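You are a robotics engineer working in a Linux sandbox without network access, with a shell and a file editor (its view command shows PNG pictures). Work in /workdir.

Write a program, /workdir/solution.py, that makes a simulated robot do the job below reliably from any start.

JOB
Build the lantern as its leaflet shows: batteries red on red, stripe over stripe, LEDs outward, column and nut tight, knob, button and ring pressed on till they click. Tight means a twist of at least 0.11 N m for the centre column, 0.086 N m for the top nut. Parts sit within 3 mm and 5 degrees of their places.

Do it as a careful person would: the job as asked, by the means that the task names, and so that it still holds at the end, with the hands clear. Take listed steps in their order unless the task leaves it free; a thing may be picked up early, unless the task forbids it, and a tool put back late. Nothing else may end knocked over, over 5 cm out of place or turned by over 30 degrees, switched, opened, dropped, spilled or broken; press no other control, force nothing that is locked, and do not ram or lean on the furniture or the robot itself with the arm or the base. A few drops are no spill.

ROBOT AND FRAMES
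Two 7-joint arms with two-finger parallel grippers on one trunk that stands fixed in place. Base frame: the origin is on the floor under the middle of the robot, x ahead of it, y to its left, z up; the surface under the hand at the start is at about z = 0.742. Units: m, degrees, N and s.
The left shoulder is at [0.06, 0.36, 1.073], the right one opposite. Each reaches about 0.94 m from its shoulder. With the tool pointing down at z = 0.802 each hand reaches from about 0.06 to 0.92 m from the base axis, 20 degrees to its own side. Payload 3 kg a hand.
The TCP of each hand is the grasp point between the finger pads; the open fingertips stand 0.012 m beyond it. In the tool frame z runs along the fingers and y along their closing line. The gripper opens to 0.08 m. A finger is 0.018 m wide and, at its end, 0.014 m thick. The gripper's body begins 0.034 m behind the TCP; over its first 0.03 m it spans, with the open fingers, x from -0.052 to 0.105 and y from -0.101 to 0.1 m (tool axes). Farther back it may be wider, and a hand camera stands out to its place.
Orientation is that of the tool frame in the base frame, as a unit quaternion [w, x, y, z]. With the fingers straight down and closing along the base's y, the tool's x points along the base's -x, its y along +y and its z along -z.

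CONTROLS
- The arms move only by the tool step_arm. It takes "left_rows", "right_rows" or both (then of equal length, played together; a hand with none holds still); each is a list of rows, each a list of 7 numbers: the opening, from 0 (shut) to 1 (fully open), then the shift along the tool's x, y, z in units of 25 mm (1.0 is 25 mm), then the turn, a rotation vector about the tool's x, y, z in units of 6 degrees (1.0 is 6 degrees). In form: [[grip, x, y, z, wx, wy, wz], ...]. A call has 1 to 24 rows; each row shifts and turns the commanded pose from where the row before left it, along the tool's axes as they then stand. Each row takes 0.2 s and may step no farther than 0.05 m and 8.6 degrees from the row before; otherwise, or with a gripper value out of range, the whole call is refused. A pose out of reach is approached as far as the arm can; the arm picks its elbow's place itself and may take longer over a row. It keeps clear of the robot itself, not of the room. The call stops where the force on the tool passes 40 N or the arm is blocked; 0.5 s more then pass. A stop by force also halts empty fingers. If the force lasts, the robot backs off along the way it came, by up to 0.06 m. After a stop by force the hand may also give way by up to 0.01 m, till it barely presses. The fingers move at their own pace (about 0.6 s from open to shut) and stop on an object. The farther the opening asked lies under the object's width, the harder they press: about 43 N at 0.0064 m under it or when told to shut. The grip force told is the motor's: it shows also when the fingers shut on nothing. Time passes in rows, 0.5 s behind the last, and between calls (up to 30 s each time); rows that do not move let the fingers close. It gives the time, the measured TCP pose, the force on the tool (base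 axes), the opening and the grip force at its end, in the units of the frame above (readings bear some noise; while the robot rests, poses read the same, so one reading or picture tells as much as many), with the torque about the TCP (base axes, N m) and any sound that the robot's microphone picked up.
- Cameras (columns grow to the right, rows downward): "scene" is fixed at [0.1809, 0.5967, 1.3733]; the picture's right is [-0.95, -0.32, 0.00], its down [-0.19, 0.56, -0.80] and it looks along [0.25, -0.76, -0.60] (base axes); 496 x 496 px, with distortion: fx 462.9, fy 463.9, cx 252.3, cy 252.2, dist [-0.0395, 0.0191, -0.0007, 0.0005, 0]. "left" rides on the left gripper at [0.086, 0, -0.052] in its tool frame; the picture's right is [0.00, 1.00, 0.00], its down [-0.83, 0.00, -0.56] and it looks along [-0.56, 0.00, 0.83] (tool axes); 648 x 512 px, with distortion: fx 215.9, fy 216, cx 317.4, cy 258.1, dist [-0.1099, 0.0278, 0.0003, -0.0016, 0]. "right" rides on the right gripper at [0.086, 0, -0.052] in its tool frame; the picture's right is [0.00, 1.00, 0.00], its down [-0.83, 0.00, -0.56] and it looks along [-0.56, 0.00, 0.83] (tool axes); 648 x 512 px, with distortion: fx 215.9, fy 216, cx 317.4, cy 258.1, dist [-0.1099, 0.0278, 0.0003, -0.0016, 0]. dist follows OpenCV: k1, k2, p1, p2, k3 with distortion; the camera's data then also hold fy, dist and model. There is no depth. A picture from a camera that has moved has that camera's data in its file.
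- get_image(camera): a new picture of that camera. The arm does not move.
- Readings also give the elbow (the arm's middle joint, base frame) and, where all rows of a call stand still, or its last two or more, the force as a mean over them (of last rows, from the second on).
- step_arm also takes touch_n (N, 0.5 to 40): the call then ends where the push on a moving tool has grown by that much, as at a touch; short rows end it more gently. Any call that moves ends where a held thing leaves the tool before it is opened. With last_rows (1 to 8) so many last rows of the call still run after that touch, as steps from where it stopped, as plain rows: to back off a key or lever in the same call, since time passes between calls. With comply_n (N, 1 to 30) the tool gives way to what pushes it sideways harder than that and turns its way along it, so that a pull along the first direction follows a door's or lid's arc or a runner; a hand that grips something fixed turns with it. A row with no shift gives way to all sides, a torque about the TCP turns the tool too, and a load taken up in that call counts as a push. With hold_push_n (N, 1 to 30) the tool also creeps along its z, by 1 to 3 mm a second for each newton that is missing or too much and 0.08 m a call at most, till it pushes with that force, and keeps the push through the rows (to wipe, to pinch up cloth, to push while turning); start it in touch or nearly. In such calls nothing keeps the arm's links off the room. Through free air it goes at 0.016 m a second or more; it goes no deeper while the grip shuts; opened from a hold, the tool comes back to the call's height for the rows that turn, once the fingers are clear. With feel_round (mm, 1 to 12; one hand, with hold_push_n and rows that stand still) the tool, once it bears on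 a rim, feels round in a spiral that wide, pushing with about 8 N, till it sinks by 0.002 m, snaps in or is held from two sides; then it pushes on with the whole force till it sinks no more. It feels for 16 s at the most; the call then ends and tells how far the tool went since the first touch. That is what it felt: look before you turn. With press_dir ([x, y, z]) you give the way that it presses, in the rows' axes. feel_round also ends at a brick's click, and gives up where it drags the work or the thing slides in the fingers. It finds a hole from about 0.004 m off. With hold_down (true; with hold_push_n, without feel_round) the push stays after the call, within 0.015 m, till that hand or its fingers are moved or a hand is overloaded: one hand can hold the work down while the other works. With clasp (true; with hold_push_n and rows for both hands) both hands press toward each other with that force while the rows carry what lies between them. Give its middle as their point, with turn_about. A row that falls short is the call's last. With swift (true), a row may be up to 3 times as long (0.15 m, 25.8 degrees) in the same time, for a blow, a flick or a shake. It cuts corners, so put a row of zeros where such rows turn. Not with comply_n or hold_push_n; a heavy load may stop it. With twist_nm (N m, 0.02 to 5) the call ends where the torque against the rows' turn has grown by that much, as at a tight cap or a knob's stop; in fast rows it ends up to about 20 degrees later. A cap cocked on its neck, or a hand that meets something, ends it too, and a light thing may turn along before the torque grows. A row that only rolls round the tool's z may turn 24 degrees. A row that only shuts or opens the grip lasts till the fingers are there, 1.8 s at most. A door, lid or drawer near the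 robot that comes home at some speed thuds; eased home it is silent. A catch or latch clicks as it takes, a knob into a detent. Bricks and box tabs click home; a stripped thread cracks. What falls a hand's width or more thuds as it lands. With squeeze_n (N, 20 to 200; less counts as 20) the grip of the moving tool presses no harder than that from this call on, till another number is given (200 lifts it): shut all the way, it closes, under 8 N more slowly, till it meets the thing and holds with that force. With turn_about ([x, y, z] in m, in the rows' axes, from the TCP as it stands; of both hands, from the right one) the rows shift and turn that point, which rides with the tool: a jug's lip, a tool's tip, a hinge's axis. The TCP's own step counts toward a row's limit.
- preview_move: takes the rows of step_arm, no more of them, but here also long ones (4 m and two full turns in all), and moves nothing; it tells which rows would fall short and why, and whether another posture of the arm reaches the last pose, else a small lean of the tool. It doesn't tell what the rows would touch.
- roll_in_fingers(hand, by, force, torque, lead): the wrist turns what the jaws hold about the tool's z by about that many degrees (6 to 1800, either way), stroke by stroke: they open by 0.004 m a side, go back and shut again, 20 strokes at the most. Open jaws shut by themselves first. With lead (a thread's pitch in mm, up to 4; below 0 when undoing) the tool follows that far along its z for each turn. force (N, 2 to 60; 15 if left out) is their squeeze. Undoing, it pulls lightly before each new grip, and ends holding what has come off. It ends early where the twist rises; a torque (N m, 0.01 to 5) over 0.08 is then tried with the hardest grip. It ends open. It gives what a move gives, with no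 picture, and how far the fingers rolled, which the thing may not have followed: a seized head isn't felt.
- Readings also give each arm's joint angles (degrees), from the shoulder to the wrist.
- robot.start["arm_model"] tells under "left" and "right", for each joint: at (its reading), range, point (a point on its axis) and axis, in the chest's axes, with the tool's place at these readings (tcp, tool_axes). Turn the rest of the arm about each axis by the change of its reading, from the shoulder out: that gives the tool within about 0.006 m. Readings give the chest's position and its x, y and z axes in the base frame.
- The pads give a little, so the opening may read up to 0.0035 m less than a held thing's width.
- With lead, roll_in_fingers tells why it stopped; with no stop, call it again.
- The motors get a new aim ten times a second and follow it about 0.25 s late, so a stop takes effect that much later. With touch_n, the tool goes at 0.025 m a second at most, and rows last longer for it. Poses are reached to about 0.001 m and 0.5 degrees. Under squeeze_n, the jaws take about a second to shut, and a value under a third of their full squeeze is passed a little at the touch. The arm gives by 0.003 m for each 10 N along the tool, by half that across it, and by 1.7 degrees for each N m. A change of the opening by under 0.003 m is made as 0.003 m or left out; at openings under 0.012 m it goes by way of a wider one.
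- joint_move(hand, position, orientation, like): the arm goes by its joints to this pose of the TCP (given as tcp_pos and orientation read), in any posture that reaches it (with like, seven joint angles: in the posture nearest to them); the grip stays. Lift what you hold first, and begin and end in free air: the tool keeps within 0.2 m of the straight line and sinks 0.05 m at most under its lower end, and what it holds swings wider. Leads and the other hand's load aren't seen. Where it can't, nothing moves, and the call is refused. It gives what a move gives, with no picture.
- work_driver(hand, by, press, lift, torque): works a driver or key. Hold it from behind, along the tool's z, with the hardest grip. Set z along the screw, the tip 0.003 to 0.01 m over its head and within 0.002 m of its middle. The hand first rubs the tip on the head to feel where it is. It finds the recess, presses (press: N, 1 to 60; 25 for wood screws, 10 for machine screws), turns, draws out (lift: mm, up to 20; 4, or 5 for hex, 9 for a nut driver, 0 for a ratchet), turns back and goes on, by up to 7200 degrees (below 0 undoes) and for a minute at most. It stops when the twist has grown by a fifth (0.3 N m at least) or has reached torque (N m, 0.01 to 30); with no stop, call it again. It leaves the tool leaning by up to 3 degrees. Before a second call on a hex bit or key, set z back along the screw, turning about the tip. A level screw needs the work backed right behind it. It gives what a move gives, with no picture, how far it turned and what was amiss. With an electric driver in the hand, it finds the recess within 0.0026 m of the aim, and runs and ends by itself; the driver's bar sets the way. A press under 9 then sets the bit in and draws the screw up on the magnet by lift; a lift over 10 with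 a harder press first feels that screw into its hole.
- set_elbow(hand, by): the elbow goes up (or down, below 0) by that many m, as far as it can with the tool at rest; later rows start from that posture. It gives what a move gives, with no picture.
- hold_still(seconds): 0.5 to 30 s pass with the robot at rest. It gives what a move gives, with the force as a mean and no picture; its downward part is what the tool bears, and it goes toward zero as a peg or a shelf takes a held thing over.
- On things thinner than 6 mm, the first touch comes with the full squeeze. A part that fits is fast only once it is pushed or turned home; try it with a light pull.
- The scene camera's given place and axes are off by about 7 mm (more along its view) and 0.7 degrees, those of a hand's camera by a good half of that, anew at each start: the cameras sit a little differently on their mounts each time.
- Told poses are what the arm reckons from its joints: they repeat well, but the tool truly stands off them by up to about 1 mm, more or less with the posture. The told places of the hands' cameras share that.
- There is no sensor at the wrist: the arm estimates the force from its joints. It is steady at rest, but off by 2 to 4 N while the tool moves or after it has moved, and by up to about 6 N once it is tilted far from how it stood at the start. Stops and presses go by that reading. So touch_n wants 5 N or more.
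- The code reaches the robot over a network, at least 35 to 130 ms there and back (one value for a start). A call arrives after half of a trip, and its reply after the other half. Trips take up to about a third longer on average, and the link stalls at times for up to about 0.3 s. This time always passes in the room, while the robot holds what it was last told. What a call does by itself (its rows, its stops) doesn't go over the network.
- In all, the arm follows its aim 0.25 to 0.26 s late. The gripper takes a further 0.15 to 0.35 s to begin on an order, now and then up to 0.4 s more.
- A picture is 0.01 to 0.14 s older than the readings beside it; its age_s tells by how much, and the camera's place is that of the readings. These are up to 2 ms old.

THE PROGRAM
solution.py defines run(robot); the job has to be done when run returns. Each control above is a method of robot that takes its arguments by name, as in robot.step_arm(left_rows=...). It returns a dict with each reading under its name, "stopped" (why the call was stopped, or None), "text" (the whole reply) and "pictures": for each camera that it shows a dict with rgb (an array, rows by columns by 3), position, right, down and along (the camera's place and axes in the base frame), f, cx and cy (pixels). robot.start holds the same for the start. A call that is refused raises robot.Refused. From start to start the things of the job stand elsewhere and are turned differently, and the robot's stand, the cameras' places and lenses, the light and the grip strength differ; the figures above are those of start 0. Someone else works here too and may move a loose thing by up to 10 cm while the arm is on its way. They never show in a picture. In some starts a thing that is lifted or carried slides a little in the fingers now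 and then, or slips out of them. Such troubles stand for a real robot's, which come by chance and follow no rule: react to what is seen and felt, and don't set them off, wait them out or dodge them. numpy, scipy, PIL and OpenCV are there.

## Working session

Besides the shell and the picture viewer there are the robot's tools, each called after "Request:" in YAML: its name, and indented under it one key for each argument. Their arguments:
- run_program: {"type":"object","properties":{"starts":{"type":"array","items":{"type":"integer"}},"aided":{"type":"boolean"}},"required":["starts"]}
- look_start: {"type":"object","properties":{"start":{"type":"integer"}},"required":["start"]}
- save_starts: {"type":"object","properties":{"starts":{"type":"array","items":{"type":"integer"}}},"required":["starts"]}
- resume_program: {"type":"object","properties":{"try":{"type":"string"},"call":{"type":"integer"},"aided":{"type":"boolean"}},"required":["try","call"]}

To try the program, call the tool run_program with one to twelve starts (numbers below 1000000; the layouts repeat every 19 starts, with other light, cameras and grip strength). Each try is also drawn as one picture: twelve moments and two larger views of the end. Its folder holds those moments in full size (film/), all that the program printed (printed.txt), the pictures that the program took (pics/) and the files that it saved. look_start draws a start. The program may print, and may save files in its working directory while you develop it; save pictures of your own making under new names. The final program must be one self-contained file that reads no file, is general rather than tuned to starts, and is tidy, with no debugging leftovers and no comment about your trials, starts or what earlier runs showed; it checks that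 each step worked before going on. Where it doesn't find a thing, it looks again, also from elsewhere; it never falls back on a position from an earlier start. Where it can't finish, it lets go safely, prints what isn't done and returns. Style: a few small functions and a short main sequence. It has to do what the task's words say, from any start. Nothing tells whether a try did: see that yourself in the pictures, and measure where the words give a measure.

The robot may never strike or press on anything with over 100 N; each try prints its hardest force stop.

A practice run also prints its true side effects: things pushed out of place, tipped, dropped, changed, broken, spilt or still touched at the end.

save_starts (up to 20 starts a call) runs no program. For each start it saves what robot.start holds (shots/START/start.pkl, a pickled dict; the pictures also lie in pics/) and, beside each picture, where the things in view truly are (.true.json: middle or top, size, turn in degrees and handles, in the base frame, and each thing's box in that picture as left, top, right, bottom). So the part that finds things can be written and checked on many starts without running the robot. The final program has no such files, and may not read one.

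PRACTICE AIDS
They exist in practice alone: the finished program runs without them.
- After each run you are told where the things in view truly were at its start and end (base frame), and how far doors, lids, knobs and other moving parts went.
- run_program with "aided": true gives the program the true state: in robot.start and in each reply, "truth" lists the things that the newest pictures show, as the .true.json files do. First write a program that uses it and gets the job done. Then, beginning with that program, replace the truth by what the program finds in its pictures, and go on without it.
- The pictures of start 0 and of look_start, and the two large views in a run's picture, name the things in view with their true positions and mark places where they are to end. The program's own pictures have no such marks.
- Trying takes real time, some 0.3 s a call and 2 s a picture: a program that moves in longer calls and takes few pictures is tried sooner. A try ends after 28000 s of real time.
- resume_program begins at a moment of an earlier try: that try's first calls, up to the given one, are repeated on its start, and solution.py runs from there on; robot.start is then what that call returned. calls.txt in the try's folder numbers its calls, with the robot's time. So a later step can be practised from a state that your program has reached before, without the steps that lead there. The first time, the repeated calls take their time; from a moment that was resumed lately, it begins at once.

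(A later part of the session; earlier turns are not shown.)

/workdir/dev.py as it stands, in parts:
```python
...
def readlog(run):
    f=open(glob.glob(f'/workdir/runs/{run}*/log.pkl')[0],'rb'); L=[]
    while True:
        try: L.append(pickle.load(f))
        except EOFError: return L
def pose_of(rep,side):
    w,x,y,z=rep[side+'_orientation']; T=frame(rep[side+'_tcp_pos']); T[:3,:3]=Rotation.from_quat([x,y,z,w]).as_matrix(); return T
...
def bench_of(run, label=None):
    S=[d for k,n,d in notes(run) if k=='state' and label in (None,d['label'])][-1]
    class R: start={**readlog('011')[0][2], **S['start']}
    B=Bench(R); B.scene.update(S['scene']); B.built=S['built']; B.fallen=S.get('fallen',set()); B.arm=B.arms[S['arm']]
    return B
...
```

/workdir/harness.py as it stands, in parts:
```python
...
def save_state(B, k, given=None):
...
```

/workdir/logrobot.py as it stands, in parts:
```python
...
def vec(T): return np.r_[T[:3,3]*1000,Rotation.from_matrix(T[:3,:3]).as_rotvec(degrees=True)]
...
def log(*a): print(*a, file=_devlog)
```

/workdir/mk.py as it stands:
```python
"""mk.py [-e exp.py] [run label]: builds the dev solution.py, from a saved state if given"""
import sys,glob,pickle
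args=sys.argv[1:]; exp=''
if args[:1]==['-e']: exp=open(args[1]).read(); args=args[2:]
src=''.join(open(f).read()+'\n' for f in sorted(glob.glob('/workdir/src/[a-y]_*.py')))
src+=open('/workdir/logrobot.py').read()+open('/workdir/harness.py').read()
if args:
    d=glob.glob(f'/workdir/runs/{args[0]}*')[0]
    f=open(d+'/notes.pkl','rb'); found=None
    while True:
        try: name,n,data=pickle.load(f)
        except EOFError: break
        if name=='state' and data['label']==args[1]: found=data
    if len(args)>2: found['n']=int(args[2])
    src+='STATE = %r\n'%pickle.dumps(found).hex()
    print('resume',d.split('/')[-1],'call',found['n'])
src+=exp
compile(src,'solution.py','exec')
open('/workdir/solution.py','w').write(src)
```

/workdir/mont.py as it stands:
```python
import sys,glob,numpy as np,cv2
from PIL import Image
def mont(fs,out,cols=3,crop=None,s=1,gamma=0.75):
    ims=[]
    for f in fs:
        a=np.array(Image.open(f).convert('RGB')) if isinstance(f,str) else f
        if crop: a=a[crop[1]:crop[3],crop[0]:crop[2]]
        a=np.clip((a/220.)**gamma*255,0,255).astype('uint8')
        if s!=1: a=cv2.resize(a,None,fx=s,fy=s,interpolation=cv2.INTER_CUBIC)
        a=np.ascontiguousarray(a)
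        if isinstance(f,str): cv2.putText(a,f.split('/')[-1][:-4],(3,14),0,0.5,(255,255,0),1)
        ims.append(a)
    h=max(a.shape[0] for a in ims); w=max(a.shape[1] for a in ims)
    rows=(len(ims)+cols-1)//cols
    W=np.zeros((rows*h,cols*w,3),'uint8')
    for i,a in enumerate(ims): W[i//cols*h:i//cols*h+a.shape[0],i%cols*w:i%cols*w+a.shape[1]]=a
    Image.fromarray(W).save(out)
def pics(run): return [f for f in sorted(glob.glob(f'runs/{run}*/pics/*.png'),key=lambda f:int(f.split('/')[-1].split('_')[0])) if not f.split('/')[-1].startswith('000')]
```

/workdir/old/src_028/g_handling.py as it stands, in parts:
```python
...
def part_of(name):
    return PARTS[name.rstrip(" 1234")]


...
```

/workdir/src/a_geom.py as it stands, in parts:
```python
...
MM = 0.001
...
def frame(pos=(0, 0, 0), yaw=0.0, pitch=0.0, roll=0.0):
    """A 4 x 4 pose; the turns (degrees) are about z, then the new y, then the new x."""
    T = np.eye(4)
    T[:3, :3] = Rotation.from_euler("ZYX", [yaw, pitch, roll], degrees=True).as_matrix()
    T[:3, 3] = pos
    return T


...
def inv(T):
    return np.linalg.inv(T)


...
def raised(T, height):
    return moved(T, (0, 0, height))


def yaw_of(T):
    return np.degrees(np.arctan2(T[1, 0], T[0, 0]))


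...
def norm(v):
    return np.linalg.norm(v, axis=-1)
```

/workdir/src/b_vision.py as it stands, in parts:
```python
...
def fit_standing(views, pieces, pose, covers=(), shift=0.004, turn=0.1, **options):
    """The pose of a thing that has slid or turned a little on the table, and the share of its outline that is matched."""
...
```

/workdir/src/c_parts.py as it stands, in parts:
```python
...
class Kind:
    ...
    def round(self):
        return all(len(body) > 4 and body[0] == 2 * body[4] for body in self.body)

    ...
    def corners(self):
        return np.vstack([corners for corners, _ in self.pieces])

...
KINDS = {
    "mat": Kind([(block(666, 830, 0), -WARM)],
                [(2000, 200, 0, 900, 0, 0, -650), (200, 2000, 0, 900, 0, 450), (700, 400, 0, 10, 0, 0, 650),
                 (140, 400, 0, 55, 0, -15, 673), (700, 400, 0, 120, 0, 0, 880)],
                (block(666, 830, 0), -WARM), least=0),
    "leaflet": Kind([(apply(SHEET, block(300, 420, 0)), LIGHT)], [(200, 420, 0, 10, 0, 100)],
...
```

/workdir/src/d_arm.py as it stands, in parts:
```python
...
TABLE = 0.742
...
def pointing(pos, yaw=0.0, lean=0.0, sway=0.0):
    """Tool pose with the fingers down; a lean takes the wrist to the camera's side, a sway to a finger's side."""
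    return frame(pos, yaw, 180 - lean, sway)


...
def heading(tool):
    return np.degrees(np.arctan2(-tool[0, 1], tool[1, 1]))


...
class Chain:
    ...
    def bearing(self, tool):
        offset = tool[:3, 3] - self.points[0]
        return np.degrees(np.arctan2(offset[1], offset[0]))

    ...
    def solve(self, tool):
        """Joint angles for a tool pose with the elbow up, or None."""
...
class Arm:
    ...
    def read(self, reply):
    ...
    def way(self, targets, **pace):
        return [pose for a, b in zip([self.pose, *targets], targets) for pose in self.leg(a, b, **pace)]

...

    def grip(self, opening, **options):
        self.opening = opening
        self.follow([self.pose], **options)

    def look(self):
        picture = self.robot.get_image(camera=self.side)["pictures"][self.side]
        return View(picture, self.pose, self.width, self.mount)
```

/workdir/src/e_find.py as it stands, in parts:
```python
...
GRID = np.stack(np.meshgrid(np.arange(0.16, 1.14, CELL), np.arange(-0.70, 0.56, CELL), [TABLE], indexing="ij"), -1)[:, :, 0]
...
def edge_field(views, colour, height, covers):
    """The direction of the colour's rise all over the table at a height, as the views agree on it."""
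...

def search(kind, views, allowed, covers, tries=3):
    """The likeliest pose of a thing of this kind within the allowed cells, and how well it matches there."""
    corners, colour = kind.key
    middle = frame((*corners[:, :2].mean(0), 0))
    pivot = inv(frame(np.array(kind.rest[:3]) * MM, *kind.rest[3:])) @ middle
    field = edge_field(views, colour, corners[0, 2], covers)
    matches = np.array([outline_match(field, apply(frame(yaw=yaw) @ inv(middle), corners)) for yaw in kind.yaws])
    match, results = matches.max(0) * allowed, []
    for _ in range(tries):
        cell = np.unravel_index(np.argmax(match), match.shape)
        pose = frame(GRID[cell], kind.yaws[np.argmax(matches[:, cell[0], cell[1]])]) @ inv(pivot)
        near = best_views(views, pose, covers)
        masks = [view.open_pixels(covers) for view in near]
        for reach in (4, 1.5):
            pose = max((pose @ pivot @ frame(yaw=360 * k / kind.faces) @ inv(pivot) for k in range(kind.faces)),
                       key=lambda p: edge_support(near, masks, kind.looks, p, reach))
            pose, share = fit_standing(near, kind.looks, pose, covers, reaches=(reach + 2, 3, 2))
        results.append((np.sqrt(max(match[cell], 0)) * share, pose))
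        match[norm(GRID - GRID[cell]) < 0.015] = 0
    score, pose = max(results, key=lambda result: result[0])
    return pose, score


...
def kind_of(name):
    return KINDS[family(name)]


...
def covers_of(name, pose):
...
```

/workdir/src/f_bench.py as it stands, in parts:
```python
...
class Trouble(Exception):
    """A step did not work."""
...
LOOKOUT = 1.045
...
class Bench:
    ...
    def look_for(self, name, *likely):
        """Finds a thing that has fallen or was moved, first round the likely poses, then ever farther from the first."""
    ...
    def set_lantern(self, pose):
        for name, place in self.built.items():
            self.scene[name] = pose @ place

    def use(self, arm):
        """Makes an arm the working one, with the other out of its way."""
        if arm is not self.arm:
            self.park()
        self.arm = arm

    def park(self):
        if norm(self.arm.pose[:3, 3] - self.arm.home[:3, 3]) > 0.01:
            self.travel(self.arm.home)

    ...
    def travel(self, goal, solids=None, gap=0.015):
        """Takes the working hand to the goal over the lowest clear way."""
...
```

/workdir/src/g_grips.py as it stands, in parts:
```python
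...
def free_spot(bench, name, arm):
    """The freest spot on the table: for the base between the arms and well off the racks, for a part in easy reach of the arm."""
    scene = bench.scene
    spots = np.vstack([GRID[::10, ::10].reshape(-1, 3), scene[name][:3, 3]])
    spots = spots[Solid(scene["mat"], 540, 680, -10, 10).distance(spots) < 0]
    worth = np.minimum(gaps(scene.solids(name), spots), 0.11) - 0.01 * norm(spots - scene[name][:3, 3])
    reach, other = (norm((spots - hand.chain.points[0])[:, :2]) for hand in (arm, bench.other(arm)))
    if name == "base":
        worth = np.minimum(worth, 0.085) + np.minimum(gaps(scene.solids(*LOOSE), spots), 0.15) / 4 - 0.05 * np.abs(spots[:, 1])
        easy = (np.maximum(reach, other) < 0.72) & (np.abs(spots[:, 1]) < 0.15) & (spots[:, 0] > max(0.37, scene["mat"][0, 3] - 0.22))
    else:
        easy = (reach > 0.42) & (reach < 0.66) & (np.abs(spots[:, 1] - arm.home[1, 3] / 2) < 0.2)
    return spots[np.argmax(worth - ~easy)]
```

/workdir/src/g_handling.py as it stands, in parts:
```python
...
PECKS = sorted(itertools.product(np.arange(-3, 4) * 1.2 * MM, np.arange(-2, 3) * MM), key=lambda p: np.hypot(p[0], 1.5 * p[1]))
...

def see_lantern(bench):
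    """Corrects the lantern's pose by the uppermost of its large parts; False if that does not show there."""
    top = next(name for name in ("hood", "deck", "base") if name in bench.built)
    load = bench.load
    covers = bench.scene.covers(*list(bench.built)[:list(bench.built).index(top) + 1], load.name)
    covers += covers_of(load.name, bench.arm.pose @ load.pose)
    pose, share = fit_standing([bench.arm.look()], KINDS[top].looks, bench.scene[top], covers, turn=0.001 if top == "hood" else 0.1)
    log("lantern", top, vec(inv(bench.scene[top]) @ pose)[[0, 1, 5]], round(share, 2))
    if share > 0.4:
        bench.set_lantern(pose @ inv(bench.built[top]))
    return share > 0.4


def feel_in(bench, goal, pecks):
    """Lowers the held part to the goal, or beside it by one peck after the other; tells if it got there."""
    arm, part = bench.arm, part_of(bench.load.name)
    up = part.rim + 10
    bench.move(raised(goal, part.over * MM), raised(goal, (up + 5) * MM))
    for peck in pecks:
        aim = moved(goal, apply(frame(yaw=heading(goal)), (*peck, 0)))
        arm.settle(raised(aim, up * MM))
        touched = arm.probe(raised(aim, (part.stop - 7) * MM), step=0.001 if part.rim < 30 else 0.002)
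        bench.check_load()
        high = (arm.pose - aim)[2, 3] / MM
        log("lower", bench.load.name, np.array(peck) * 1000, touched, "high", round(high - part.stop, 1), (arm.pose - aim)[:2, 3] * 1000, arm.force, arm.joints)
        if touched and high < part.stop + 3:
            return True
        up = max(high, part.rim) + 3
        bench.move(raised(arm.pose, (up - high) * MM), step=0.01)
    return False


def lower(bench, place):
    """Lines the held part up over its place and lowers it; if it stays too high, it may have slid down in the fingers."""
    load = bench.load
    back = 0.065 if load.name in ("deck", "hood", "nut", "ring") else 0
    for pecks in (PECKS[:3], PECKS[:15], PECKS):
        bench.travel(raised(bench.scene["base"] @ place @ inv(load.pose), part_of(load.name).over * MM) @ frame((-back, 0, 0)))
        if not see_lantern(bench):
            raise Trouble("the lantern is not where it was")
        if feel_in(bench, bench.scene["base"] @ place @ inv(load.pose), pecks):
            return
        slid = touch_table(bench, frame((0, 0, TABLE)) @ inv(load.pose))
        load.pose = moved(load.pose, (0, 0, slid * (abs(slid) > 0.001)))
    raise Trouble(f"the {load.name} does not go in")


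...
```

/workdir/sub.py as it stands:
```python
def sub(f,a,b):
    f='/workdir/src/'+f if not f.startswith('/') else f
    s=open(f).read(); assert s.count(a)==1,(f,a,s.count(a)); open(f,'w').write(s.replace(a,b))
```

```bash
cd /workdir && python3 - <<'E'
from sub import sub
sub('e_find.py','''def search(kind, views, allowed, covers, tries=3):
    """The likeliest pose of a thing of this kind within the allowed cells, and how well it matches there."""''','''def search(kind, views, allowed, covers, height=0.0, tries=3):
    """The likeliest pose of a thing of this kind at a height over the allowed cells, and how well it matches there."""''')
sub('e_find.py','''edge_field(views, colour, corners[0, 2], covers)''','''edge_field(views, colour, corners[0, 2] + height, covers)''')
sub('e_find.py','''frame(GRID[cell], kind.yaws''','''frame(GRID[cell] + (0, 0, height), kind.yaws''')
s=open('src/g_handling.py').read()
a=s.index('def see_lantern('); b=s.index('def feel_in(')
s=s[:a]+'''def see_lantern(bench):
    """Corrects the lantern's pose by the uppermost of its large parts; False if that had to be searched for."""
    arm, load, scene = bench.arm, bench.load, bench.scene
    top = next(name for name in ("hood", "deck", "base") if name in bench.built)
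    covers = scene.covers(*list(bench.built)[:list(bench.built).index(top) + 1], load.name) + covers_of(load.name, arm.pose @ load.pose)
    pose, share = fit_standing([arm.look()], KINDS[top].looks, scene[top], covers, turn=0.001 if top == "hood" else 0.1)
    log("lantern", top, vec(inv(scene[top]) @ pose)[[0, 1, 5]], round(share, 2))
    if share <= 0.4:
        views, (x, y, z) = [], scene[top][:3, 3]
        for turn in (-40, 40):
            bench.travel(pointing((x, y, LOOKOUT + 0.04), arm.chain.bearing(scene[top]) + turn) @ frame((-0.04, 0, 0)))
            views.append(arm.look())
        pose, score = search(KINDS[top], views, norm(GRID[..., :2] - (x, y)) < 0.13, [], z - TABLE)
        log("lantern searched", vec(inv(scene[top]) @ pose)[[0, 1, 5]], round(score, 2))
        if score < KINDS[top].least:
            raise Trouble("the lantern is nowhere to be seen")
        pose = frame(pose[:3, 3], yaw_of(scene[top] if top == "hood" else pose))
    bench.set_lantern(pose @ inv(bench.built[top]))
    return share > 0.4


'''+s[b:]
open('src/g_handling.py','w').write(s)
sub('g_handling.py','''    for pecks in (PECKS[:3], PECKS[:15], PECKS):
        bench.travel(raised(bench.scene["base"] @ place @ inv(load.pose), part_of(load.name).over * MM) @ frame((-back, 0, 0)))
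        if not see_lantern(bench):
            raise Trouble("the lantern is not where it was")
''','''    for pecks in (PECKS[:3], PECKS[:15], PECKS):
        for _ in range(2):
            bench.travel(raised(bench.scene["base"] @ place @ inv(load.pose), part_of(load.name).over * MM) @ frame((-back, 0, 0)))
            if see_lantern(bench):
                break
''')
E
grep -h "^drop\|^skip\|^failed\|== state" runs/024_start{39,42,44}/dev.txt | cut -c1-200
```

```text
== state survey call 16 t 18 cpu 14
drop board 1 at [691. 318.] foot 56 []
drop board 3 at [679. 156.] foot 105 [('board', array([ 34., -31.,   1.]), -150.0, 90), ('board', array([13., 36., 41.]), -90.0, 4)]
drop rod 1 at [ 715. -159.] foot 55 []
drop rod 3 at [674. -91.] foot 105 [('d rod', array([-7., 14.,  3.]), -162.0, 90)]
drop column at [ 680. -120.] foot 132 []
drop battery 1 at [616.  11.] foot 107 [('ttery', array([-109.,  172.,   17.]), -114.0, 0), ('ttery', array([-30., -26.,  20.]), -105.0, 44)]
drop button at [569. -35.] foot 120 []
drop knob at [524.  72.] foot 120 [(' knob', array([-20.,   9.,   7.]), 150.0, 0)]
drop nut at [693. -42.] foot 209 []
failed retainer Lost('the retainer cannot be reached')
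drop globe at [599. -98.] foot 203 [('globe', array([-88.,  -1.,  29.]), -136.0, 90)]
drop ring at [ 632. -150.] foot 222 []
== state survey call 16 t 18 cpu 14
drop board 1 at [590. 218.] foot 56 []
failed board 3 Trouble('there is no clear way for the arm')
drop rod 1 at [ 615. -260.] foot 55 []
drop rod 3 at [ 593. -236.] foot 105 [('d rod', array([-12.,  50.,  17.]), 170.0, 72)]
drop column at [ 611. -286.] foot 131 []
drop battery 1 at [559. 124.] foot 108 []
drop button at [488. -55.] foot 121 []
drop knob at [ 557. -216.] foot 122 []
failed nut Trouble('there is no clear way for the arm')
failed retainer Trouble('there is no clear way for the arm')
drop globe at [ 491. -156.] foot 204 []
drop ring at [ 688. -315.] foot 224 []
== state survey call 16 t 19 cpu 14
drop board 1 at [541. 368.] foot 56 [('board', array([-4.,  9., 46.]), -91.0, 18)]
drop board 3 at [551. 170.] foot 106 [('board', array([-14., 207.,  46.]), -91.0, 18), ('board', array([36., 33.,  1.]), -89.0, 90)]
drop rod 1 at [ 566. -110.] foot 55 []
drop rod 3 at [586. -73.] foot 105 [('d rod', array([-38.,  64.,   3.]), -93.0, 90)]
drop column at [566. -86.] foot 132 []
drop battery 1 at [506.  56.] foot 108 [('ttery', array([-187.,   32.,   17.]), -118.0, 0), ('ttery', array([-26.,  -5.,  17.]), 8.0, 0)]
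drop button at [513. 164.] foot 121 []
drop knob at [524.  97.] foot 121 [(' knob', array([-34.,   1.,   7.]), 47.0, 0)]
drop nut at [536. -48.] foot 208 []
drop retainer at [530.  10.] foot 204 [('ainer', array([ 53., -22.,  12.]), 150.0, 167)]
drop globe at [479. -44.] foot 203 [('globe', array([-20., -27.,  46.]), -157.0, 0)]
failed ring Trouble('the arm was stopped on its way')
== state survey call 230 t 382 cpu 18
```

```bash
cd /workdir && cat > x_all.py <<'E'
_begin = begin
SPOTS = {66: {'board 1': (691, 318), 'board 3': (713, 125), 'rod 1': (715, -159), 'rod 3': (667, -77), 'column': (606, -87), 'battery 1': (586, -15), 'button': (450, -139),
              'knob': (504, 81), 'nut': (693, -42), 'globe': (526, -83), 'ring': (584, -114)},
         61: {'board 1': (590, 218), 'rod 1': (615, -260), 'rod 3': (581, -187), 'column': (655, -306), 'battery 1': (485, 140), 'button': (488, -55), 'knob': (557, -216), 'globe': (491, -156), 'ring': (688, -315)},
         57: {'board 1': (537, 378), 'board 3': (586, 203), 'rod 1': (566, -110), 'rod 3': (548, -9), 'column': (566, -86), 'battery 1': (480, 51), 'button': (513, 164), 'knob': (490, 98), 'nut': (536, -48),
              'retainer': (583, -12), 'globe': (459, -71)}}
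def begin(robot):
    B, k = _begin(robot)
    r = KINDS['ring'].rest
    B.scene['ring'] = B.scene['ring'] @ frame(yaw=-90) @ frame(np.array(r[:3]) * MM, *r[3:])
    spots = SPOTS[round(B.scene['base'][0, 3] * 100)]
    for name in sorted(spots, key=lambda n: -np.prod(np.ptp(kind_of(n).corners, axis=0))):
        B.scene[name] = raised(B.scene[name], 0.3 * (B.scene[name][2, 3] < 0.7))
        try: B.look_for(name, frame((*np.array(spots[name]) * MM, TABLE + 0.006)))
        except Trouble as e: log(e)
    save_state(B, 0)
    return B, k
COUNT = 6
E
python3 mk.py -e x_all.py 024_start39 survey
```

```text
resume 024_start39 call 16
```

Request:
resume_program:
  try: "024_start39"
  call: 203
  aided: true

```text
start 39: the program ran to its end; ended at 1115 s after 387 calls; force stops 0; side effects: none; picture: runs/034_start39/film.png
truly, at the start (base frame, m): lantern base middle [0.658, 0.023, 0.752], turned -101.0 degrees; battery middle [0.507, 0.183, 0.759], turned -114.0 degrees; battery middle [0.533, 0.0, 0.759], turned -86.0 degrees; lantern deck middle [0.782, 0.249, 0.768], turned -69.0 degrees; led board middle [0.691, 0.318, 0.783], turned -90.0 degrees; led board middle [0.689, 0.276, 0.783], turned -90.0 degrees; led board middle [0.689, 0.234, 0.783], turned -90.0 degrees; led board middle [0.689, 0.192, 0.783], turned -90.0 degrees; guard rod middle [0.715, -0.16, 0.794], turned -90.0 degrees; guard rod middle [0.715, -0.202, 0.794], turned -90.0 degrees; guard rod middle [0.715, -0.244, 0.794], turned -90.0 degrees; guard rod middle [0.715, -0.286, 0.794], turned -90.0 degrees; board retainer middle [0.598, -0.129, 0.749], turned 92.0 degrees; clear globe middle [0.518, -0.262, 0.788], turned 2.0 degrees; lantern hood middle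 [0.633, -0.259, 0.756], turned 89.0 degrees; dimmer knob middle [0.443, 0.107, 0.749], turned 150.0 degrees
truly, at the end (base frame, m): lantern base middle [0.579, 0.101, 0.752], turned -90.0 degrees; lantern deck middle [0.579, 0.101, 0.778], turned -90.0 degrees; led board middle [0.69, 0.318, 0.783], turned -90.0 degrees; led board middle [0.689, 0.276, 0.783], turned -90.0 degrees; led board middle [0.713, 0.125, 0.743], turned -150.0 degrees; led board middle [0.692, 0.192, 0.783], turned -90.0 degrees; guard rod middle [0.715, -0.16, 0.794], turned -92.0 degrees; guard rod middle [0.715, -0.202, 0.794], turned -90.0 degrees; guard rod middle [0.667, -0.077, 0.745], turned -162.0 degrees; guard rod middle [0.715, -0.286, 0.794], turned -90.0 degrees; board retainer middle [0.601, -0.136, 0.749], turned 93.0 degrees; clear globe middle [0.526, -0.083, 0.771], turned 44.0 degrees; lantern hood middle [0.633, -0.259, 0.756], turned 89.0 degrees; dimmer knob middle [0.539, 0.101, 0.795], turned 117.0 degrees; switch button middle [0.619, 0.101, 0.795], turned 58.0 degrees; centre column middle [0.605, -0.086, 0.75], turned -123.0 degrees
ALL DONE
```

```bash
cd /workdir; cat > show.sh <<'E'
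#!/bin/bash
# show.sh run [tail]
grep -v "^swing\|^  now\|^flat?" /workdir/runs/$1*/dev.txt | sed 's/array(//g; s/np.float64(//g; s/  */ /g; s/\[ /[/g' | cut -c1-${3:-190} | tail -${2:-200}
E
chmod +x show.sh; ./show.sh 034
```

```text
look for globe [0.53 -0.08] 3 0.41 ([557.94, -116.18, 771.2 , -35.95, -84.69, -35.95]), [526.34, -83.46, 771.2 ]), 90)
look for battery 1 [0.59 -0.01] 3 0.37 ([573.91, -11.66, 748.82, -31.3 , 39.89, -99.98]), [585.75, -14.8 , 761.47]), 44)
look for column [0.61 -0.09] 3 0.4 ([675.87, -140.01, 750. , -29.25, -86.51, -29.25]), [605.93, -86.62, 750. ]), 90)
look for ring [0.58 -0.11] 3 0.53 ([591.47, -131.47, 770.53, 54.66, -148.9 , -82.99]), [584.56, -113.66, 757.27]), 125)
look for nut [0.69 -0.04] 3 0.55 ([702.06, -60.51, 753. , 143.23, 109.02, -0. ]), [702.06, -60.51, 747.5 ]), 180)
look for knob [0.5 0.08] 3 0.55 ([504.02, 80.5 , 742. , 0. , -0. , 92.45]), [504.02, 80.5 , 748.5 ]), 0)
look for rod 1 [0.71 -0.16] 3 0.54 ([682.23, -121.16, 745. , -55.59, -76.99, -55.59]), [667.92, -77.98, 745. ]), 90)
look for rod 3 [0.67 -0.08] 3 0.36 ([606.44, -80.3 , 754.53, 104.23, -39.11, 102.68]), [640.71, -110.23, 753.85]), 91)
look for button [0.45 -0.14] 3 0.55 ([450.48, -138.92, 755. , 174.6 , 43.74, 0. ]), [450.48, -138.92, 748.5 ]), 180)
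look for board 1 [0.69 0.32] 3 0.32 ([689.26, 317.97, 749.45, 0.85, 0.73, -2.27]), [689.4 , 317.46, 784.45]), 1)
look for board 3 [0.71 0.12] 3 0.54 ([695.47, 155.53, 742.8 , 47. , 80.82, -47. ]), [712.78, 125.11, 743.1 ]), 90)
== state survey call 139 t 604 cpu 71
shift base 3.78 ([-44.7 , 0. , 25.5 , -127.28, 127.28, 0. ]), 0.0))
see base [0.38 -0.58] 0.89
floor [-0.06 0.48 0.7 ] [2.3 1.2 2. ]
gripped base left 2.4 [666.8 65.4 768.1 17.82 179.12 0.36] [29.1 46.9 -3.5 95.6 3.9 37.6 12.2] 627.5
table base [579.97 144.7 767.5 0. 180. 0. ] [-0.57 0.3 0.5 ]
 truth [('ern base', [579, 100], -90.0, 0, 0)] mine [579.46 100.36 -90. ]
== state base call 158 t 642 cpu 71
plan battery 2 1.38 False
see battery 2 [0.71 -0.38] 0.72
gripped battery 2 left 64.8 [508.5 182. 772.5 36.84 175.95 0.36] [23.8 24.9 -1.7 139. 1.5 16. -2.9] 650.7
lantern base [0.26 -0.17 0.27] 0.95
lower battery 2 [0. 0.] True high 0.6 [0.14 -0.2 ] [0.3 1.1 0.1] [30.2 36. -4.2 115. 4.9 29.1 22.9]
 truth [('ern base', [578, 100], -90.0, 0, 0), ('battery', [598, 100], -90.0, 0, 5), ('battery', [571, -11], -105.0, 0, 0)] mine [579.28 100.11 -89.73]
== state battery 1 call 178 t 671 cpu 72
plan battery 1 -0.85 False
shift battery 1 -1.0 None
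push battery 1 ('left', [627.78, -24.75, 759.59, 92.39, -127.15, -7.32]), [-115.58, 32.27, 0. ]))
floor [0.02 0.65 0.61] [-0.9 0.6 -0.6]
pushed [-114.58 32.05 0.41] [3.2 -0.8 3.8] None
lost: the battery 1 has to be found again
look for battery 1 [0.46 0.02] 3 0.48 ([485.7 , 10.86, 742. , -0. , 0. , -105.6 ]), [485.7 , 10.86, 759.6 ]), 0)
plan battery 1 1.1 False
gripped battery 1 left 64.8 [485.4 11.2 772.5 24.1 178.26 0.18] [41.5 31.4 -1.9 125.4 2.2 23.2 22.4] 736.3
lantern base [0.35 -0.12 0.14] 0.89
lower battery 1 [0. 0.] True high 6.4 [-0.64 0.08] [0.7 2.1 -0.9] [33.3 31.3 -5.2 123. 6.7 26.1 23.5]
lower battery 1 [-1.2 0. ] True high 0.5 [0.56 -0.11] [2.5 1.3 -1.4] [33.4 32.2 -5.2 122.9 6.4 25.3 23.7]
 truth [('ern base', [579, 100], -90.0, 0, 0), ('battery', [598, 100], -90.0, 0, 5), ('battery', [559, 100], -90.0, 0, 5)] mine [579.16 99.75 -89.59]
== state battery 2 call 221 t 764 cpu 86
plan deck 1.22 False
see deck [-0.08 -0.22] 0.92
gripped deck left 50.8 [782.1 249.2 792.1 32.19 -176.98 0.36] [16.2 53.9 -9.9 78.6 11. 48.5 23.6] 774.1
lantern base [-0.79 -0.79 -0.13] 0.91
lower deck [0. 0.] True high 0.1 [0.19 -0.14] [-0.4 1.8 0.2] [32. 30.7 -5.1 119.9 5.7 29.6 22.7]
 truth [('ern base', [579, 100], -90.0, 0, 0), ('ern deck', [578, 101], -90.0, 0, 10)] mine [578.37 100.54 -89.72]
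== state deck call 239 t 796 cpu 86
plan button -0.85 False
shift button 2.62 ([-0. , 0. , -1.85, 11.78, 43.95, -28.43]), 118.56336830308892))
floor [-0.38 -0.38 1.05] [1.9 -0.8 0.6]
gripped button left 13.2 [450.3 -139.2 757.9 -130.34 -71.95 -54.2 ] [57.3 56.1 6.4 81.6 -44.8 75.8 -35.4] 814.3
table button [472.8 284.16 756.68 40.27 150.31 -8.93] [0.1 0.04 0.82]
lost: the button has to be found again
arm cannot follow [457.56 293.25 872. 24.77 156.52 -4.47] None
look for button [0.47 0.28] 3 0.54 ([469.98, 287.29, 749. , 109.37, -31.02, 109.37]), [475.52, 283.87, 749. ]), 90)
plan button -0.85 False
shift button 3.56 ([7.85, 0. , 17. , -166.3 , 0. , 68.88]), 22.499999999999993))
floor [0.35 0.04 -0.35] [-0.3 -1.2 0. ]
gripped button left 12.7 [484.3 278.7 756.7 -37.18 -130.35 -15.58] [-127.5 -47.4 142.9 114.2 14.6 72.2 -28. ] 875.3
table button [476.54 282. 762.95 40.27 150.31 -8.93] [0.56 0.1 -0.55]
lost: the button has to be found again
arm cannot follow [461.69 290.84 872. 25. 156.63 -5.06] None
look for button [0.48 0.28] 3 0.54 ([477.86, 281.48, 742. , 0. , -0. , -25.49]), [477.86, 281.48, 748.5 ]), 0)
plan button 1.07 False
gripped button left 13.0 [477.8 282. 759.4 -16.36 -179.03 -0.18] [-124.4 -29.8 145.4 143.9 56.7 19.7 -40.9] 924.5
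lantern deck [-0.29 -1.17 0.33] 0.73
lower button [0. 0.] True high -0.3 [0.14 -0.14] [1.5 1.6 1.3] [-119.9 -41.7 143.9 110.5 37.7 39.7 1.6]
press button True [0.21 -0.25 0.5 ] 
 pressed 15 [-0.8 2.9 16.8] [1.01 -0.75 -0.1 ] 
 pressed 22 [-3.7 3.1 21.2] [1.01 -0.85 -1.1 ] snap
 truth [('ern base', [579, 100], -90.0, 0, 0)] mine [577.2 100.83 -89.4 ]
== state button call 323 t 963 cpu 93
plan knob -0.85 False
shift knob 3.86 ([0. , 0. , 13.92, 119.27, -119.27, 15.7 ]), 1.5000000000001006))
floor [0.38 0. 0.28] [-1.4 -0.5 -0.7]
gripped knob right 15.9 [504.4 80.5 756.2 -178.3 -3.42 -23.57] [34.4 41.5 9.2 111.7 -46.8 21.5 -98.5] 993.2
table knob [480.38 -320.22 756.04 168.77 -45.22 22.22] [-1.18 0.82 0.26]
plan knob 1.04 False
see knob [0.27 -0.14] 1.0
gripped knob right 15.9 [478.9 -320.1 758.8 -0.36 179.77 0.36] [10.6 22.4 -3.2 149.4 9.8 8.1 -2.3] 1025.7
lantern deck [1.13 0.87 -0.45] 0.74
lower knob [0. 0.] True high 4.7 [0.45 1. ] [-1.1 -1.3 -1.7] [43.8 40.3 0.1 100.1 -0.2 39.5 43.9]
lower knob [-1.2 0. ] True high 4.8 [0.45 0.01] [-0.3 -0.7 -0.8] [43.8 40.1 0.1 100.2 -0.2 39.8 43.8]
lower knob [1.2 0. ] True high 5.0 [0.35 0.7 ] [-1.4 0.2 -2.2] [43.8 40.4 0.1 99.7 -0.2 40. 44.1]
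table knob [478.96 -319.31 759. 0. 180. 0. ] [0.64 0.11 -0.1 ]
lantern deck [-0.44 0.88 0.12] 0.83
lower knob [0. 0.] True high -0.1 [-0.33 0.44] [-1.4 -1.8 -0.7] [41.2 40.9 2.9 99.8 -3.1 39.4 45.2]
press knob True [-0.26 0.14 1.5 ] 
 pressed 15 [-4.9 -3.4 14.9] [-0.16 0.84 1.1 ] 
 pressed 22 [-8. -7.6 21.4] [-0.16 1.14 0. ] snap
 truth [('ern base', [579, 101], -90.0, 0, 0), ('mer knob', [539, 101], 117.0, 0, 46)] mine [578.96 100.15 -89.73]
== state knob call 400 t 1108 cpu 95
```

```bash
cd /workdir && python3 - <<'E'
from dev import *
L=readlog('034')
for i,(n,kw,r) in enumerate(L[1:],204):
    if 'left_joint angles' in r and ('left_rows' in kw or kw.get('hand')=='left') and (445<i<480 or i>505): print(i,n[:4],np.array(r['left_tcp_pos']),round(heading(pose_of(r,'left'))),r['left_joint angles'],r['left_elbow'],[l[:150] for l in r['text'].split('\n') if 'short' in l or 'reach' in l or 'limit' in l])
E
grep -n "arm cannot\|swing" runs/034*/dev.txt | wc -l; tail -3 runs/034*/calls.txt
```

```text
446 step [0.48 0.28 0.87] -55 [-120.4, -2.0, 131.3, 152.3, 3.6, 26.5, -47.7] [0.1471, 0.335, 1.3871] []
447 step [0.47 0.28 0.87] -55 [-120.3, -2.3, 131.4, 152.3, 4.0, 26.3, -47.9] [0.1468, 0.3331, 1.3869] []
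449 step [0.47 0.28 0.87] -170 [-115.4, -2.2, 126.5, 152.5, 4.0, 26.1, -162.8] [0.1461, 0.3331, 1.3869] []
450 step [0.48 0.28 0.87] -170 [-115.3, -2.4, 126.5, 152.3, 4.3, 26.2, -162.9] [0.1458, 0.3319, 1.387] []
452 step [0.5  0.27 0.87] -32 [-116.4, -39.9, 128.8, 113.0, 13.0, 85.2, -30.8] [0.225, 0.1717, 1.282] []
453 step [0.5  0.27 0.87] -32 [-116.3, -39.8, 128.8, 113.1, 12.9, 85.0, -30.8] [0.2251, 0.172, 1.283] []
454 set_ [0.5  0.27 0.87] -32 [-133.3, -30.8, 147.7, 113.5, 1.7, 83.5, -21.1] [0.2438, 0.2288, 1.309] ['left hand out of reach, approached as far as the arm can: row 1']
455 step [0.5  0.27 0.8 ] -32 [-126.5, -43.2, 140.9, 112.7, 12.6, 76.9, -27.0] [0.258, 0.179, 1.2589] []
456 step [0.5  0.27 0.77] -32 [-127.3, -46.9, 142.1, 111.1, 14.3, 75.6, -27.4] [0.267, 0.172, 1.241] []
457 step [0.49 0.28 0.76] -32 [-127.6, -46.6, 142.9, 114.4, 14.3, 72.3, -27.5] [0.2672, 0.173, 1.242] []
458 step [0.48 0.28 0.76] -32 [-127.6, -46.7, 142.9, 114.6, 14.3, 72.2, -27.6] [0.2669, 0.1721, 1.2421] []
459 step [0.48 0.28 0.76] -32 [-127.5, -46.4, 142.9, 114.7, 14.3, 72.1, -28.0] [0.2669, 0.173, 1.2432] []
460 step [0.48 0.28 0.76] -32 [-127.4, -46.3, 142.9, 114.8, 14.4, 72.0, -28.0] [0.2661, 0.1731, 1.2441] []
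461 step [0.48 0.28 0.76] -31 [-127.4, -46.5, 142.8, 114.8, 14.6, 71.9, -27.5] [0.266, 0.1719, 1.2431] []
462 step [0.48 0.28 0.76] -31 [-127.6, -47.2, 142.9, 114.4, 15.0, 71.7, -27.7] [0.2681, 0.171, 1.24] []
463 step [0.48 0.28 0.76] -32 [-127.4, -47.4, 142.9, 114.3, 14.5, 72.0, -27.8] [0.2681, 0.17, 1.239] []
464 step [0.48 0.28 0.76] -32 [-127.5, -47.4, 142.9, 114.2, 14.6, 72.2, -28.0] [0.2681, 0.17, 1.239] []
465 step [0.48 0.28 0.81] -32 [-124.1, -41.6, 138.7, 116.2, 12.2, 76.3, -28.0] [0.249, 0.1782, 1.2679] []
466 step [0.48 0.28 0.81] -30 [-137.6, -17.4, 156.5, 145.2, 121.5, 12.4, -128.5] [0.205, 0.272, 1.3521] []
467 step [0.48 0.28 0.78] -30 [-133.5, -22.7, 152.5, 143.8, 125.0, 15.9, -130.1] [0.2179, 0.2489, 1.3359] []
468 step [0.48 0.28 0.76] -30 [-123.1, -29.7, 143.0, 143.6, 125.8, 23.2, -126.3] [0.218, 0.2081, 1.3152] []
469 step [0.48 0.28 0.76] -30 [-123.0, -29.7, 143.0, 143.6, 125.8, 23.2, -126.3] [0.218, 0.2081, 1.3152] []
470 step [0.46 0.29 0.81] -30 [-119.6, -18.3, 138.5, 149.6, 119.7, 17.6, -124.5] [0.186, 0.25, 1.3539] []
471 step [0.48 0.28 0.89] 59 [-122.5, 1.6, 133.0, 151.0, -2.6, 30.1, 71.9] [0.1361, 0.3521, 1.3898] []
472 step [0.48 0.28 0.87] 59 [-121.2, -3.4, 132.9, 151.2, 5.4, 26.6, 66.5] [0.1501, 0.327, 1.385] []
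474 step [0.48 0.28 0.87] -56 [-125.6, -3.0, 137.1, 151.2, 5.2, 26.6, -48.9] [0.1511, 0.3299, 1.385] []
475 step [0.48 0.28 0.87] -56 [-125.6, -3.0, 137.1, 151.2, 5.2, 26.6, -48.8] [0.1511, 0.3299, 1.385] []
477 step [0.48 0.28 0.87] -171 [-121.4, -3.1, 133.0, 151.2, 4.7, 26.8, -163.3] [0.1498, 0.3288, 1.385] []
478 step [0.48 0.28 0.87] -171 [-121.4, -3.5, 133.1, 151.1, 5.4, 26.7, -163.7] [0.151, 0.3274, 1.3851] []
506 step [0.62 0.1  0.81] 1 [-119.2, -41.1, 142.8, 110.4, 37.1, 41.3, 2.1] [0.2291, 0.16, 1.268] []
507 step [0.62 0.1  0.81] 1 [-119.2, -41.2, 142.9, 110.4, 37.6, 40.7, 1.7] [0.2291, 0.1589, 1.268] []
508 step [0.62 0.1  0.81] 1 [-119.3, -41.4, 142.9, 110.3, 37.8, 40.7, 1.6] [0.2302, 0.1588, 1.2669] []
509 step [0.62 0.1  0.84] 1 [-116.6, -38.4, 139.6, 111.3, 35.9, 43.4, 2.8] [0.2182, 0.1639, 1.2821] []
511 step [0.42 0.37 1.38] 0 [-115.5, 39.4, 144.8, 97.5, -23.9, 114.4, 25.9] [0.0391, 0.5149, 1.36] []
512 set_ [0.42 0.37 1.38] 0 [-146.9, 29.7, 158.8, 98.7, -11.0, 109.1, 11.1] [0.0011, 0.4341, 1.386] ['left hand out of reach, approached as far as the arm can: row 1']
513 step [0.42 0.37 1.38] 0 [-144.9, 30.3, 157.8, 98.7, -11.7, 109.3, 11.9] [0.0019, 0.4391, 1.3839] []
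20
588 1112.8 s step_arm
589 1113.6 s set_elbow
590 1114.8 s step_arm
```

```bash
cd /workdir && python3 - <<'E'
from sub import sub
sub('d_arm.py','''    def grip(self''','''    def unwind(self):
        """Brings the joints into their plain posture, with the tool where it is."""
        x, y, z, w = Rotation.from_matrix(self.pose[:3, :3]).as_quat().tolist()
        self.read(self.robot.joint_move(hand=self.side, position=self.pose[:3, 3].tolist(), orientation=[w, x, y, z],
                                        like=self.chain.solve(self.pose).tolist()))
        log("unwound", vec(self.pose), self.joints, self.reply["stopped"])

    def grip(self''')
sub('f_bench.py','''        """Makes an arm the working one, with the other out of its way."""
        if arm is not self.arm:
            self.park()
        self.arm = arm
''','''        """Makes an arm the working one, with the other out of its way and its own shoulder not twisted round."""
        if arm is not self.arm:
            self.park()
        self.arm = arm
        if abs(arm.joints[2]) > 80:
            self.travel(pointing((0.59, -0.33 * arm.chain.sign, 1.12)))
            with contextlib.suppress(self.robot.Refused):
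                arm.unwind()
''')
sub('g_grips.py','(reach > 0.42) & (reach < 0.66)','(reach > 0.48) & (reach < 0.68)')
from dev import *
B=bench_of('034')
for x,z in((0.56,1.12),(0.59,1.12),(0.62,1.12),(0.62,1.16)): print(x,z,B.arms[0].chain.solve(pointing((x,0.33,z))))
E
cat > x_c.py <<'E'
_begin = begin
def begin(robot):
    B, k = _begin(robot)
    B.scene['rod 3'] = B.scene['rod rack'] @ frame((0, 0.105, 0.006)); B.fallen.discard('rod 3')
    return B, k
E
python3 mk.py -e x_c.py 034_start39 knob 587
```

```text
0.56 1.12 [  3.43  -9.95   0.   122.58  -0.    67.37   3.43]
0.59 1.12 [  3.23  -4.76   0.   116.83  -0.    67.93   3.24]
0.62 1.12 [  3.06   0.43   0.   110.69  -0.    68.89   3.07]
0.62 1.16 [  3.06  -0.33   0.   105.75  -0.    74.59   3.07]
resume 034_start39 call 587
```

Request:
resume_program:
  try: "034_start39"
  call: 587
  aided: true

```text
start 39: the program ran to its end; ended at 1897 s after 371 calls; force stops 0; side effects: none; picture: runs/035_start39/film.png
truly, at the start (base frame, m): lantern base middle [0.658, 0.023, 0.752], turned -101.0 degrees; battery middle [0.507, 0.183, 0.759], turned -114.0 degrees; battery middle [0.533, 0.0, 0.759], turned -86.0 degrees; lantern deck middle [0.782, 0.249, 0.768], turned -69.0 degrees; led board middle [0.691, 0.318, 0.783], turned -90.0 degrees; led board middle [0.689, 0.276, 0.783], turned -90.0 degrees; led board middle [0.689, 0.234, 0.783], turned -90.0 degrees; led board middle [0.689, 0.192, 0.783], turned -90.0 degrees; guard rod middle [0.715, -0.16, 0.794], turned -90.0 degrees; guard rod middle [0.715, -0.202, 0.794], turned -90.0 degrees; guard rod middle [0.715, -0.244, 0.794], turned -90.0 degrees; guard rod middle [0.715, -0.286, 0.794], turned -90.0 degrees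; board retainer middle [0.598, -0.129, 0.749], turned 92.0 degrees; clear globe middle [0.518, -0.262, 0.788], turned 2.0 degrees; lantern hood middle [0.633, -0.259, 0.756], turned 89.0 degrees; dimmer knob middle [0.443, 0.107, 0.749], turned 150.0 degrees
truly, at the end (base frame, m): lantern base middle [0.579, 0.101, 0.752], turned -90.0 degrees; lantern deck middle [0.579, 0.1, 0.778], turned -90.0 degrees; led board middle [0.579, 0.085, 0.827], turned 0.0 degrees; led board middle [0.564, 0.1, 0.827], turned -90.0 degrees; led board middle [0.64, -0.165, 0.743], turned -52.0 degrees; led board middle [0.58, 0.115, 0.827], turned -180.0 degrees; guard rod middle [0.715, -0.16, 0.794], turned -92.0 degrees; guard rod middle [0.715, -0.202, 0.794], turned -90.0 degrees; guard rod middle [0.667, -0.077, 0.745], turned -162.0 degrees; guard rod middle [0.715, -0.286, 0.794], turned -90.0 degrees; board retainer middle [0.601, -0.136, 0.749], turned 94.0 degrees; clear globe middle [0.479, -0.121, 0.788], turned -34.0 degrees; lantern hood middle [0.633, -0.259, 0.756], turned 89.0 degrees; dimmer knob middle [0.539, 0.1, 0.795], turned 116.0 degrees; switch button middle [0.619, 0.1, 0.795], turned 57.0 degrees; centre column middle [0.605, -0.086, 0.751], turned -123.0 degrees
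FAILED board at call 957
Traceback (most recent call last):
  File "solution.py", line 1545, in put
    bring(bench, kind, places, snug)
    ~~~~~^^^^^^^^^^^^^^^^^^^^^^^^^^^
  File "solution.py", line 1517, in bring
    raise Trouble(f"the {kind} could not be brought")
<run_path>.Trouble: the board could not be brought
```

```bash
cd /workdir; ./show.sh 035 | grep -v "^ truth"
```

```text
plan board 4 1.33 False
unwound [589.5 329.9 1120.1 -0.54 -179.88 -0. ] [-1.8 -4.8 4.9 116.8 0.5 68.1 2.5] None
see board 4 [1.1 -1.52] 0.87
gripped board 4 left 1.6 [691. 190.3 811.4 127.46 127.1 -0.18] [-2.3 40.7 18.6 102.2 -18.8 40.3 -63.5] 1138.0
lantern deck [-0.93 0.05 -0.17] 0.85
lower board 4 [0. 0.] True high -0.9 [-0.24 0.02] [0. 0.1 1.7] [-6.1 26.9 31. 121.6 -22.8 37.1 -139. ]
== state board 1 call 616 t 1161 cpu 1
plan board 2 1.38 False
see board 2 [0.69 0.41] 0.84
gripped board 2 left 1.6 [690.7 276.7 812. -127.12 -127.12 -0.54] [-7.1 37.6 15.3 106.9 -15.9 37.6 -72.2] 1177.6
lantern deck [0.17 0.3 -0.17] 0.83
lower board 2 [0. 0.] True high -0.2 [1. -0.21] [1.2 1.4 0.4] [3.7 24.3 23. 123. -15.3 35.7 -52.9]
== state board 2 call 634 t 1196 cpu 1
plan board 1 1.4 False
gripped board 1 left 1.6 [690.2 316.6 813.3 -129.2 -124.18 -0.36] [-10.5 36.9 15.1 107.6 -15.9 38. -77.9] 1206.7
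lantern deck [0.88 -0.26 0.01] 0.8
lower board 1 [0. 0.] True high 1.3 [0.35 -0.02] [-0.3 1. 0.7] [14.7 25.4 13.2 118.9 -9.2 36.7 34.1]
== state board 3 call 650 t 1226 cpu 2
plan board 3 -0.84 False
shift board 3 -1.0 None
push board 3 ('left', [679.72, 156.52, 756.89, -39.46, -145.44, -10.57]), [14.84, -26.07, -0. ]))
floor [-0.32 -0.32 0.91] [-1.2 -0.7 0. ]
pushed [15.28 -24.82 1.91] [-1.9 2.3 3.5] None
lost: the board 3 has to be found again
look for board 3 [0.71 0.13] 3 0.54 ([705.49, 141.72, 742.8 , 48.43, 80.23, -48.43]), [721.79, 110.75, 743.1 ]), 90)
plan board 3 -0.84 False
shift board 3 3.87 ([-11.2 , 0. , 35. , 69.28, 69.28, 69.28]), 2.42861286636753e-14))
floor [0.21 0.15 1.2 ] [1.7 1.1 -0.2]
gripped board 3 left 68.9 [721.9 110.8 755.2 174.67 42.99 0. ] [11.7 54.1 10.7 84.9 -12.8 42.1 -124.7] 1281.4
table board 3 [540. 300.18 754. 127.28 127.28 -0. ] [1.4 -0.28 0.8 ]
lost: the board 3 has to be found again
look for board 3 [0.51 0.3 ] 3 0.54 ([504.55, 299.87, 742.8 , -0.13, 90. , 0.13]), [539.55, 299.98, 743.1 ]), 90)
plan board 3 1.17 True
floor [-0.45 -0.16 1. ] [0.6 0.7 1.5]
gripped board 3 left 13.0 [534.1 299.7 755. 0.18 -180. -0.36] [7.9 27.4 -0.6 138.8 0.1 13.8 7.5] 1332.3
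meeting 1.23
handed [400.3 100. 1042.1 101.21 100.59 -41.35] [51. -27.1 -22.2 156.6 52.4 36.6 -101.4] [1.3 2.8 -0.3] [-1.9 -1.7 0. ] 0.013 stopped in row 17 (right hand): the arm was blocked (forearm on 
table board 3 [534.54 300. 754. 0. 180. 0. ] [-0.24 -0. 0.8 ]
lost: the board 3 has to be found again
look for board 3 [0.5 0.3] 3 0.54 ([504.37, 299.97, 742.8 , -0.33, 90. , 0.33]), [539.37, 300.23, 743.1 ]), 90)
plan board 3 1.16 True
floor [-0.47 0.5 0.8 ] [-0.7 2.8 0.2]
gripped board 3 left 13.0 [534.6 299.7 754.8 -0.54 179.77 -0.36] [8.1 27.5 -0.6 138.9 2.2 13.4 5.7] 1406.2
meeting 1.23
handed [399.6 100. 1041.9 100.64 100.64 -41.77] [50.3 -27.1 -21.6 156.7 53.3 36.7 -101.8] [2. 2.3 -0.8] [-1.9 -2.3 -0.9] 0.013 stopped in row 19 (right hand): the arm was blocked (forearm on
table board 3 [535.28 300. 754. 0. 180. 0. ] [0.82 -0.1 0.6 ]
lost: the board 3 has to be found again
look for board 3 [0.51 0.3 ] 3 0.54 ([505.95, 300.09, 742.8 , 0.05, 90. , -0.05]), [540.95, 300.05, 743.1 ]), 90)
plan board 3 1.17 True
floor [0.35 -0.06 1.1 ] [1.8 1. 0.3]
gripped board 3 left 13.0 [536. 300.1 755.2 0. 179.89 0. ] [8.5 27.6 -1. 138.6 1.9 13.7 5.8] 1478.8
meeting 1.23
handed [399.7 100.2 1042.4 100.71 101.02 -41.86] [50.5 -27.1 -21.8 156.7 52.9 36.8 -101.3] [3. 2.2 -0.4] [-1.6 -2.3 1.4] 0.013 stopped in row 21 (right hand): the arm was blocked; the comman
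table board 3 [535.07 300. 754. 0. 180. 0. ] [0.73 1. 0.9 ]
lost: the board 3 has to be found again
look for board 3 [0.51 0.3 ] 3 0.54 ([504.73, 300.25, 742.8 , 0.08, 90. , -0.08]), [539.73, 300.18, 743.1 ]), 90)
plan board 3 1.17 True
floor [-0.63 -0.49 0.8 ] [0.9 2.5 1.2]
gripped board 3 left 13.0 [535. 300.4 755. 0. 179.66 -0.54] [7.7 27.4 -0.3 138.9 1.7 13.3 5.8] 1545.9
meeting 1.22
LOST board 3 [436.1 155.7 1003.2 81.07 127.27 -23.41] 0.0 1552.0
lost: the board 3 slipped out of the fingers
look for board 3 [0.43 0.17] 3 0.47 ([433.54, 163.38, 742.8 , 99.53, 43.26, -99.53]), [409.67, 137.79, 743.1 ]), 90)
plan board 3 1.16 True
floor [-0.28 -0.05 0.5 ] [-1.4 -1.9 -1.3]
gripped board 3 right 13.0 [412.5 141.2 754.6 164.95 71.77 0. ] [72.6 42.6 -17.2 109.9 22.6 31. -186.9] 1601.7
meeting 1.39
LOST board 3 [550.9 -37. 1005.7 -141.69 72.84 42.24] 0.0 1608.9
lost: the board 3 slipped out of the fingers
look for board 3 [0.56 -0.05] 3 0.55 ([594.93, -17.33, 742.8 , -97.37, 45.64, 97.37]), [572.54, 9.57, 743.1 ]), 90)
plan board 3 -0.84 False
shift board 3 -1.0 None
shift globe 3.64 ([0. , 0. , 91. , -155.88, 0. , 90. ]), 6.0))
gripped globe right 57.2 [495.4 -50.6 771. 150.44 -63.73 39.89] [48. 31.8 -8. 124.7 -51.4 33.5 -46.8] 1649.8
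table globe [480.02 -120.04 832.92 -117. 67.55 67.55] [-0.12 -0.36 0.68]
plan board 3 -0.84 False
shift board 3 3.81 ([-11.2, 0. , 9. , 0. , 90. , 0. ]), 3.502753642692369e-14))
floor [0.33 -0.18 0.4 ] [-2.6 -0.3 -2.7]
gripped board 3 right 13.0 [589. -10.8 754.4 162.82 -76.46 0. ] [28.6 43.4 4.8 105.4 -6.4 31.6 -92.1] 1681.1
table board 3 [513.8 -360. 754. 0. 180. 0. ] [0.5 -0. 0.4]
lost: the board 3 has to be found again
look for board 3 [0.51 -0.36] 3 0.55 ([504.85, -360.99, 742.8 , 0.3 , 90. , -0.3 ]), [539.85, -361.22, 743.1 ]), 90)
plan board 3 1.15 True
floor [0.95 -0.11 0.5 ] [-1. -0.5 -2.3]
gripped board 3 right 13.0 [534.3 -361. 754.7 0.36 179.54 0.18] [20.6 28.8 -15.6 138.4 30.1 15.1 -22.1] 1737.0
meeting 1.4
LOST board 3 [585.7 -156.9 1012.3 -85.95 121.73 27.5 ] 0.0 1743.4
lost: the board 3 slipped out of the fingers
look for board 3 [0.58 -0.17] 3 0.54 ([612.76, -186.47, 742.8 , -29.49, 86.45, 29.49]), [640.46, -165.08, 743.1 ]), 90)
plan board 3 0.57 True
lost: the board 3 was missed by the fingers
look for board 3 [0.61 -0.19] 3 0.55 ([612.57, -186.25, 742.8 , -29.3 , 86.49, 29.3 ]), [640.37, -164.98, 743.1 ]), 90)
plan board 3 0.55 True
lost: the board 3 was missed by the fingers
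look for board 3 [0.61 -0.19] 3 0.55 ([612.68, -186.53, 742.8 , -29.8 , 86.37, 29.8 ]), [640.24, -164.94, 743.1 ]), 90)
plan board 3 0.55 True
lost: the board 3 was missed by the fingers
look for board 3 [0.61 -0.19] 3 0.55 ([612.66, -186.25, 742.8 , -29.53, 86.44, 29.53]), [640.34, -164.84, 743.1 ]), 90)
plan board 3 0.54 True
lost: the board 3 was missed by the fingers
look for board 3 [0.61 -0.19] 3 0.54 ([612.67, -186.5 , 742.8 , -29.4 , 86.47, 29.4 ]), [640.42, -165.17, 743.1 ]), 90)
#957 pos [613. -186.1 130. ] F [-1.6 -1.5 -2. ] T [0.08, 0.15, 0.06] w 0.024 0.0 ['hardest press of base, trunk or arm so far: 68 N']
== state failed call 958 t 1892 cpu 66
```

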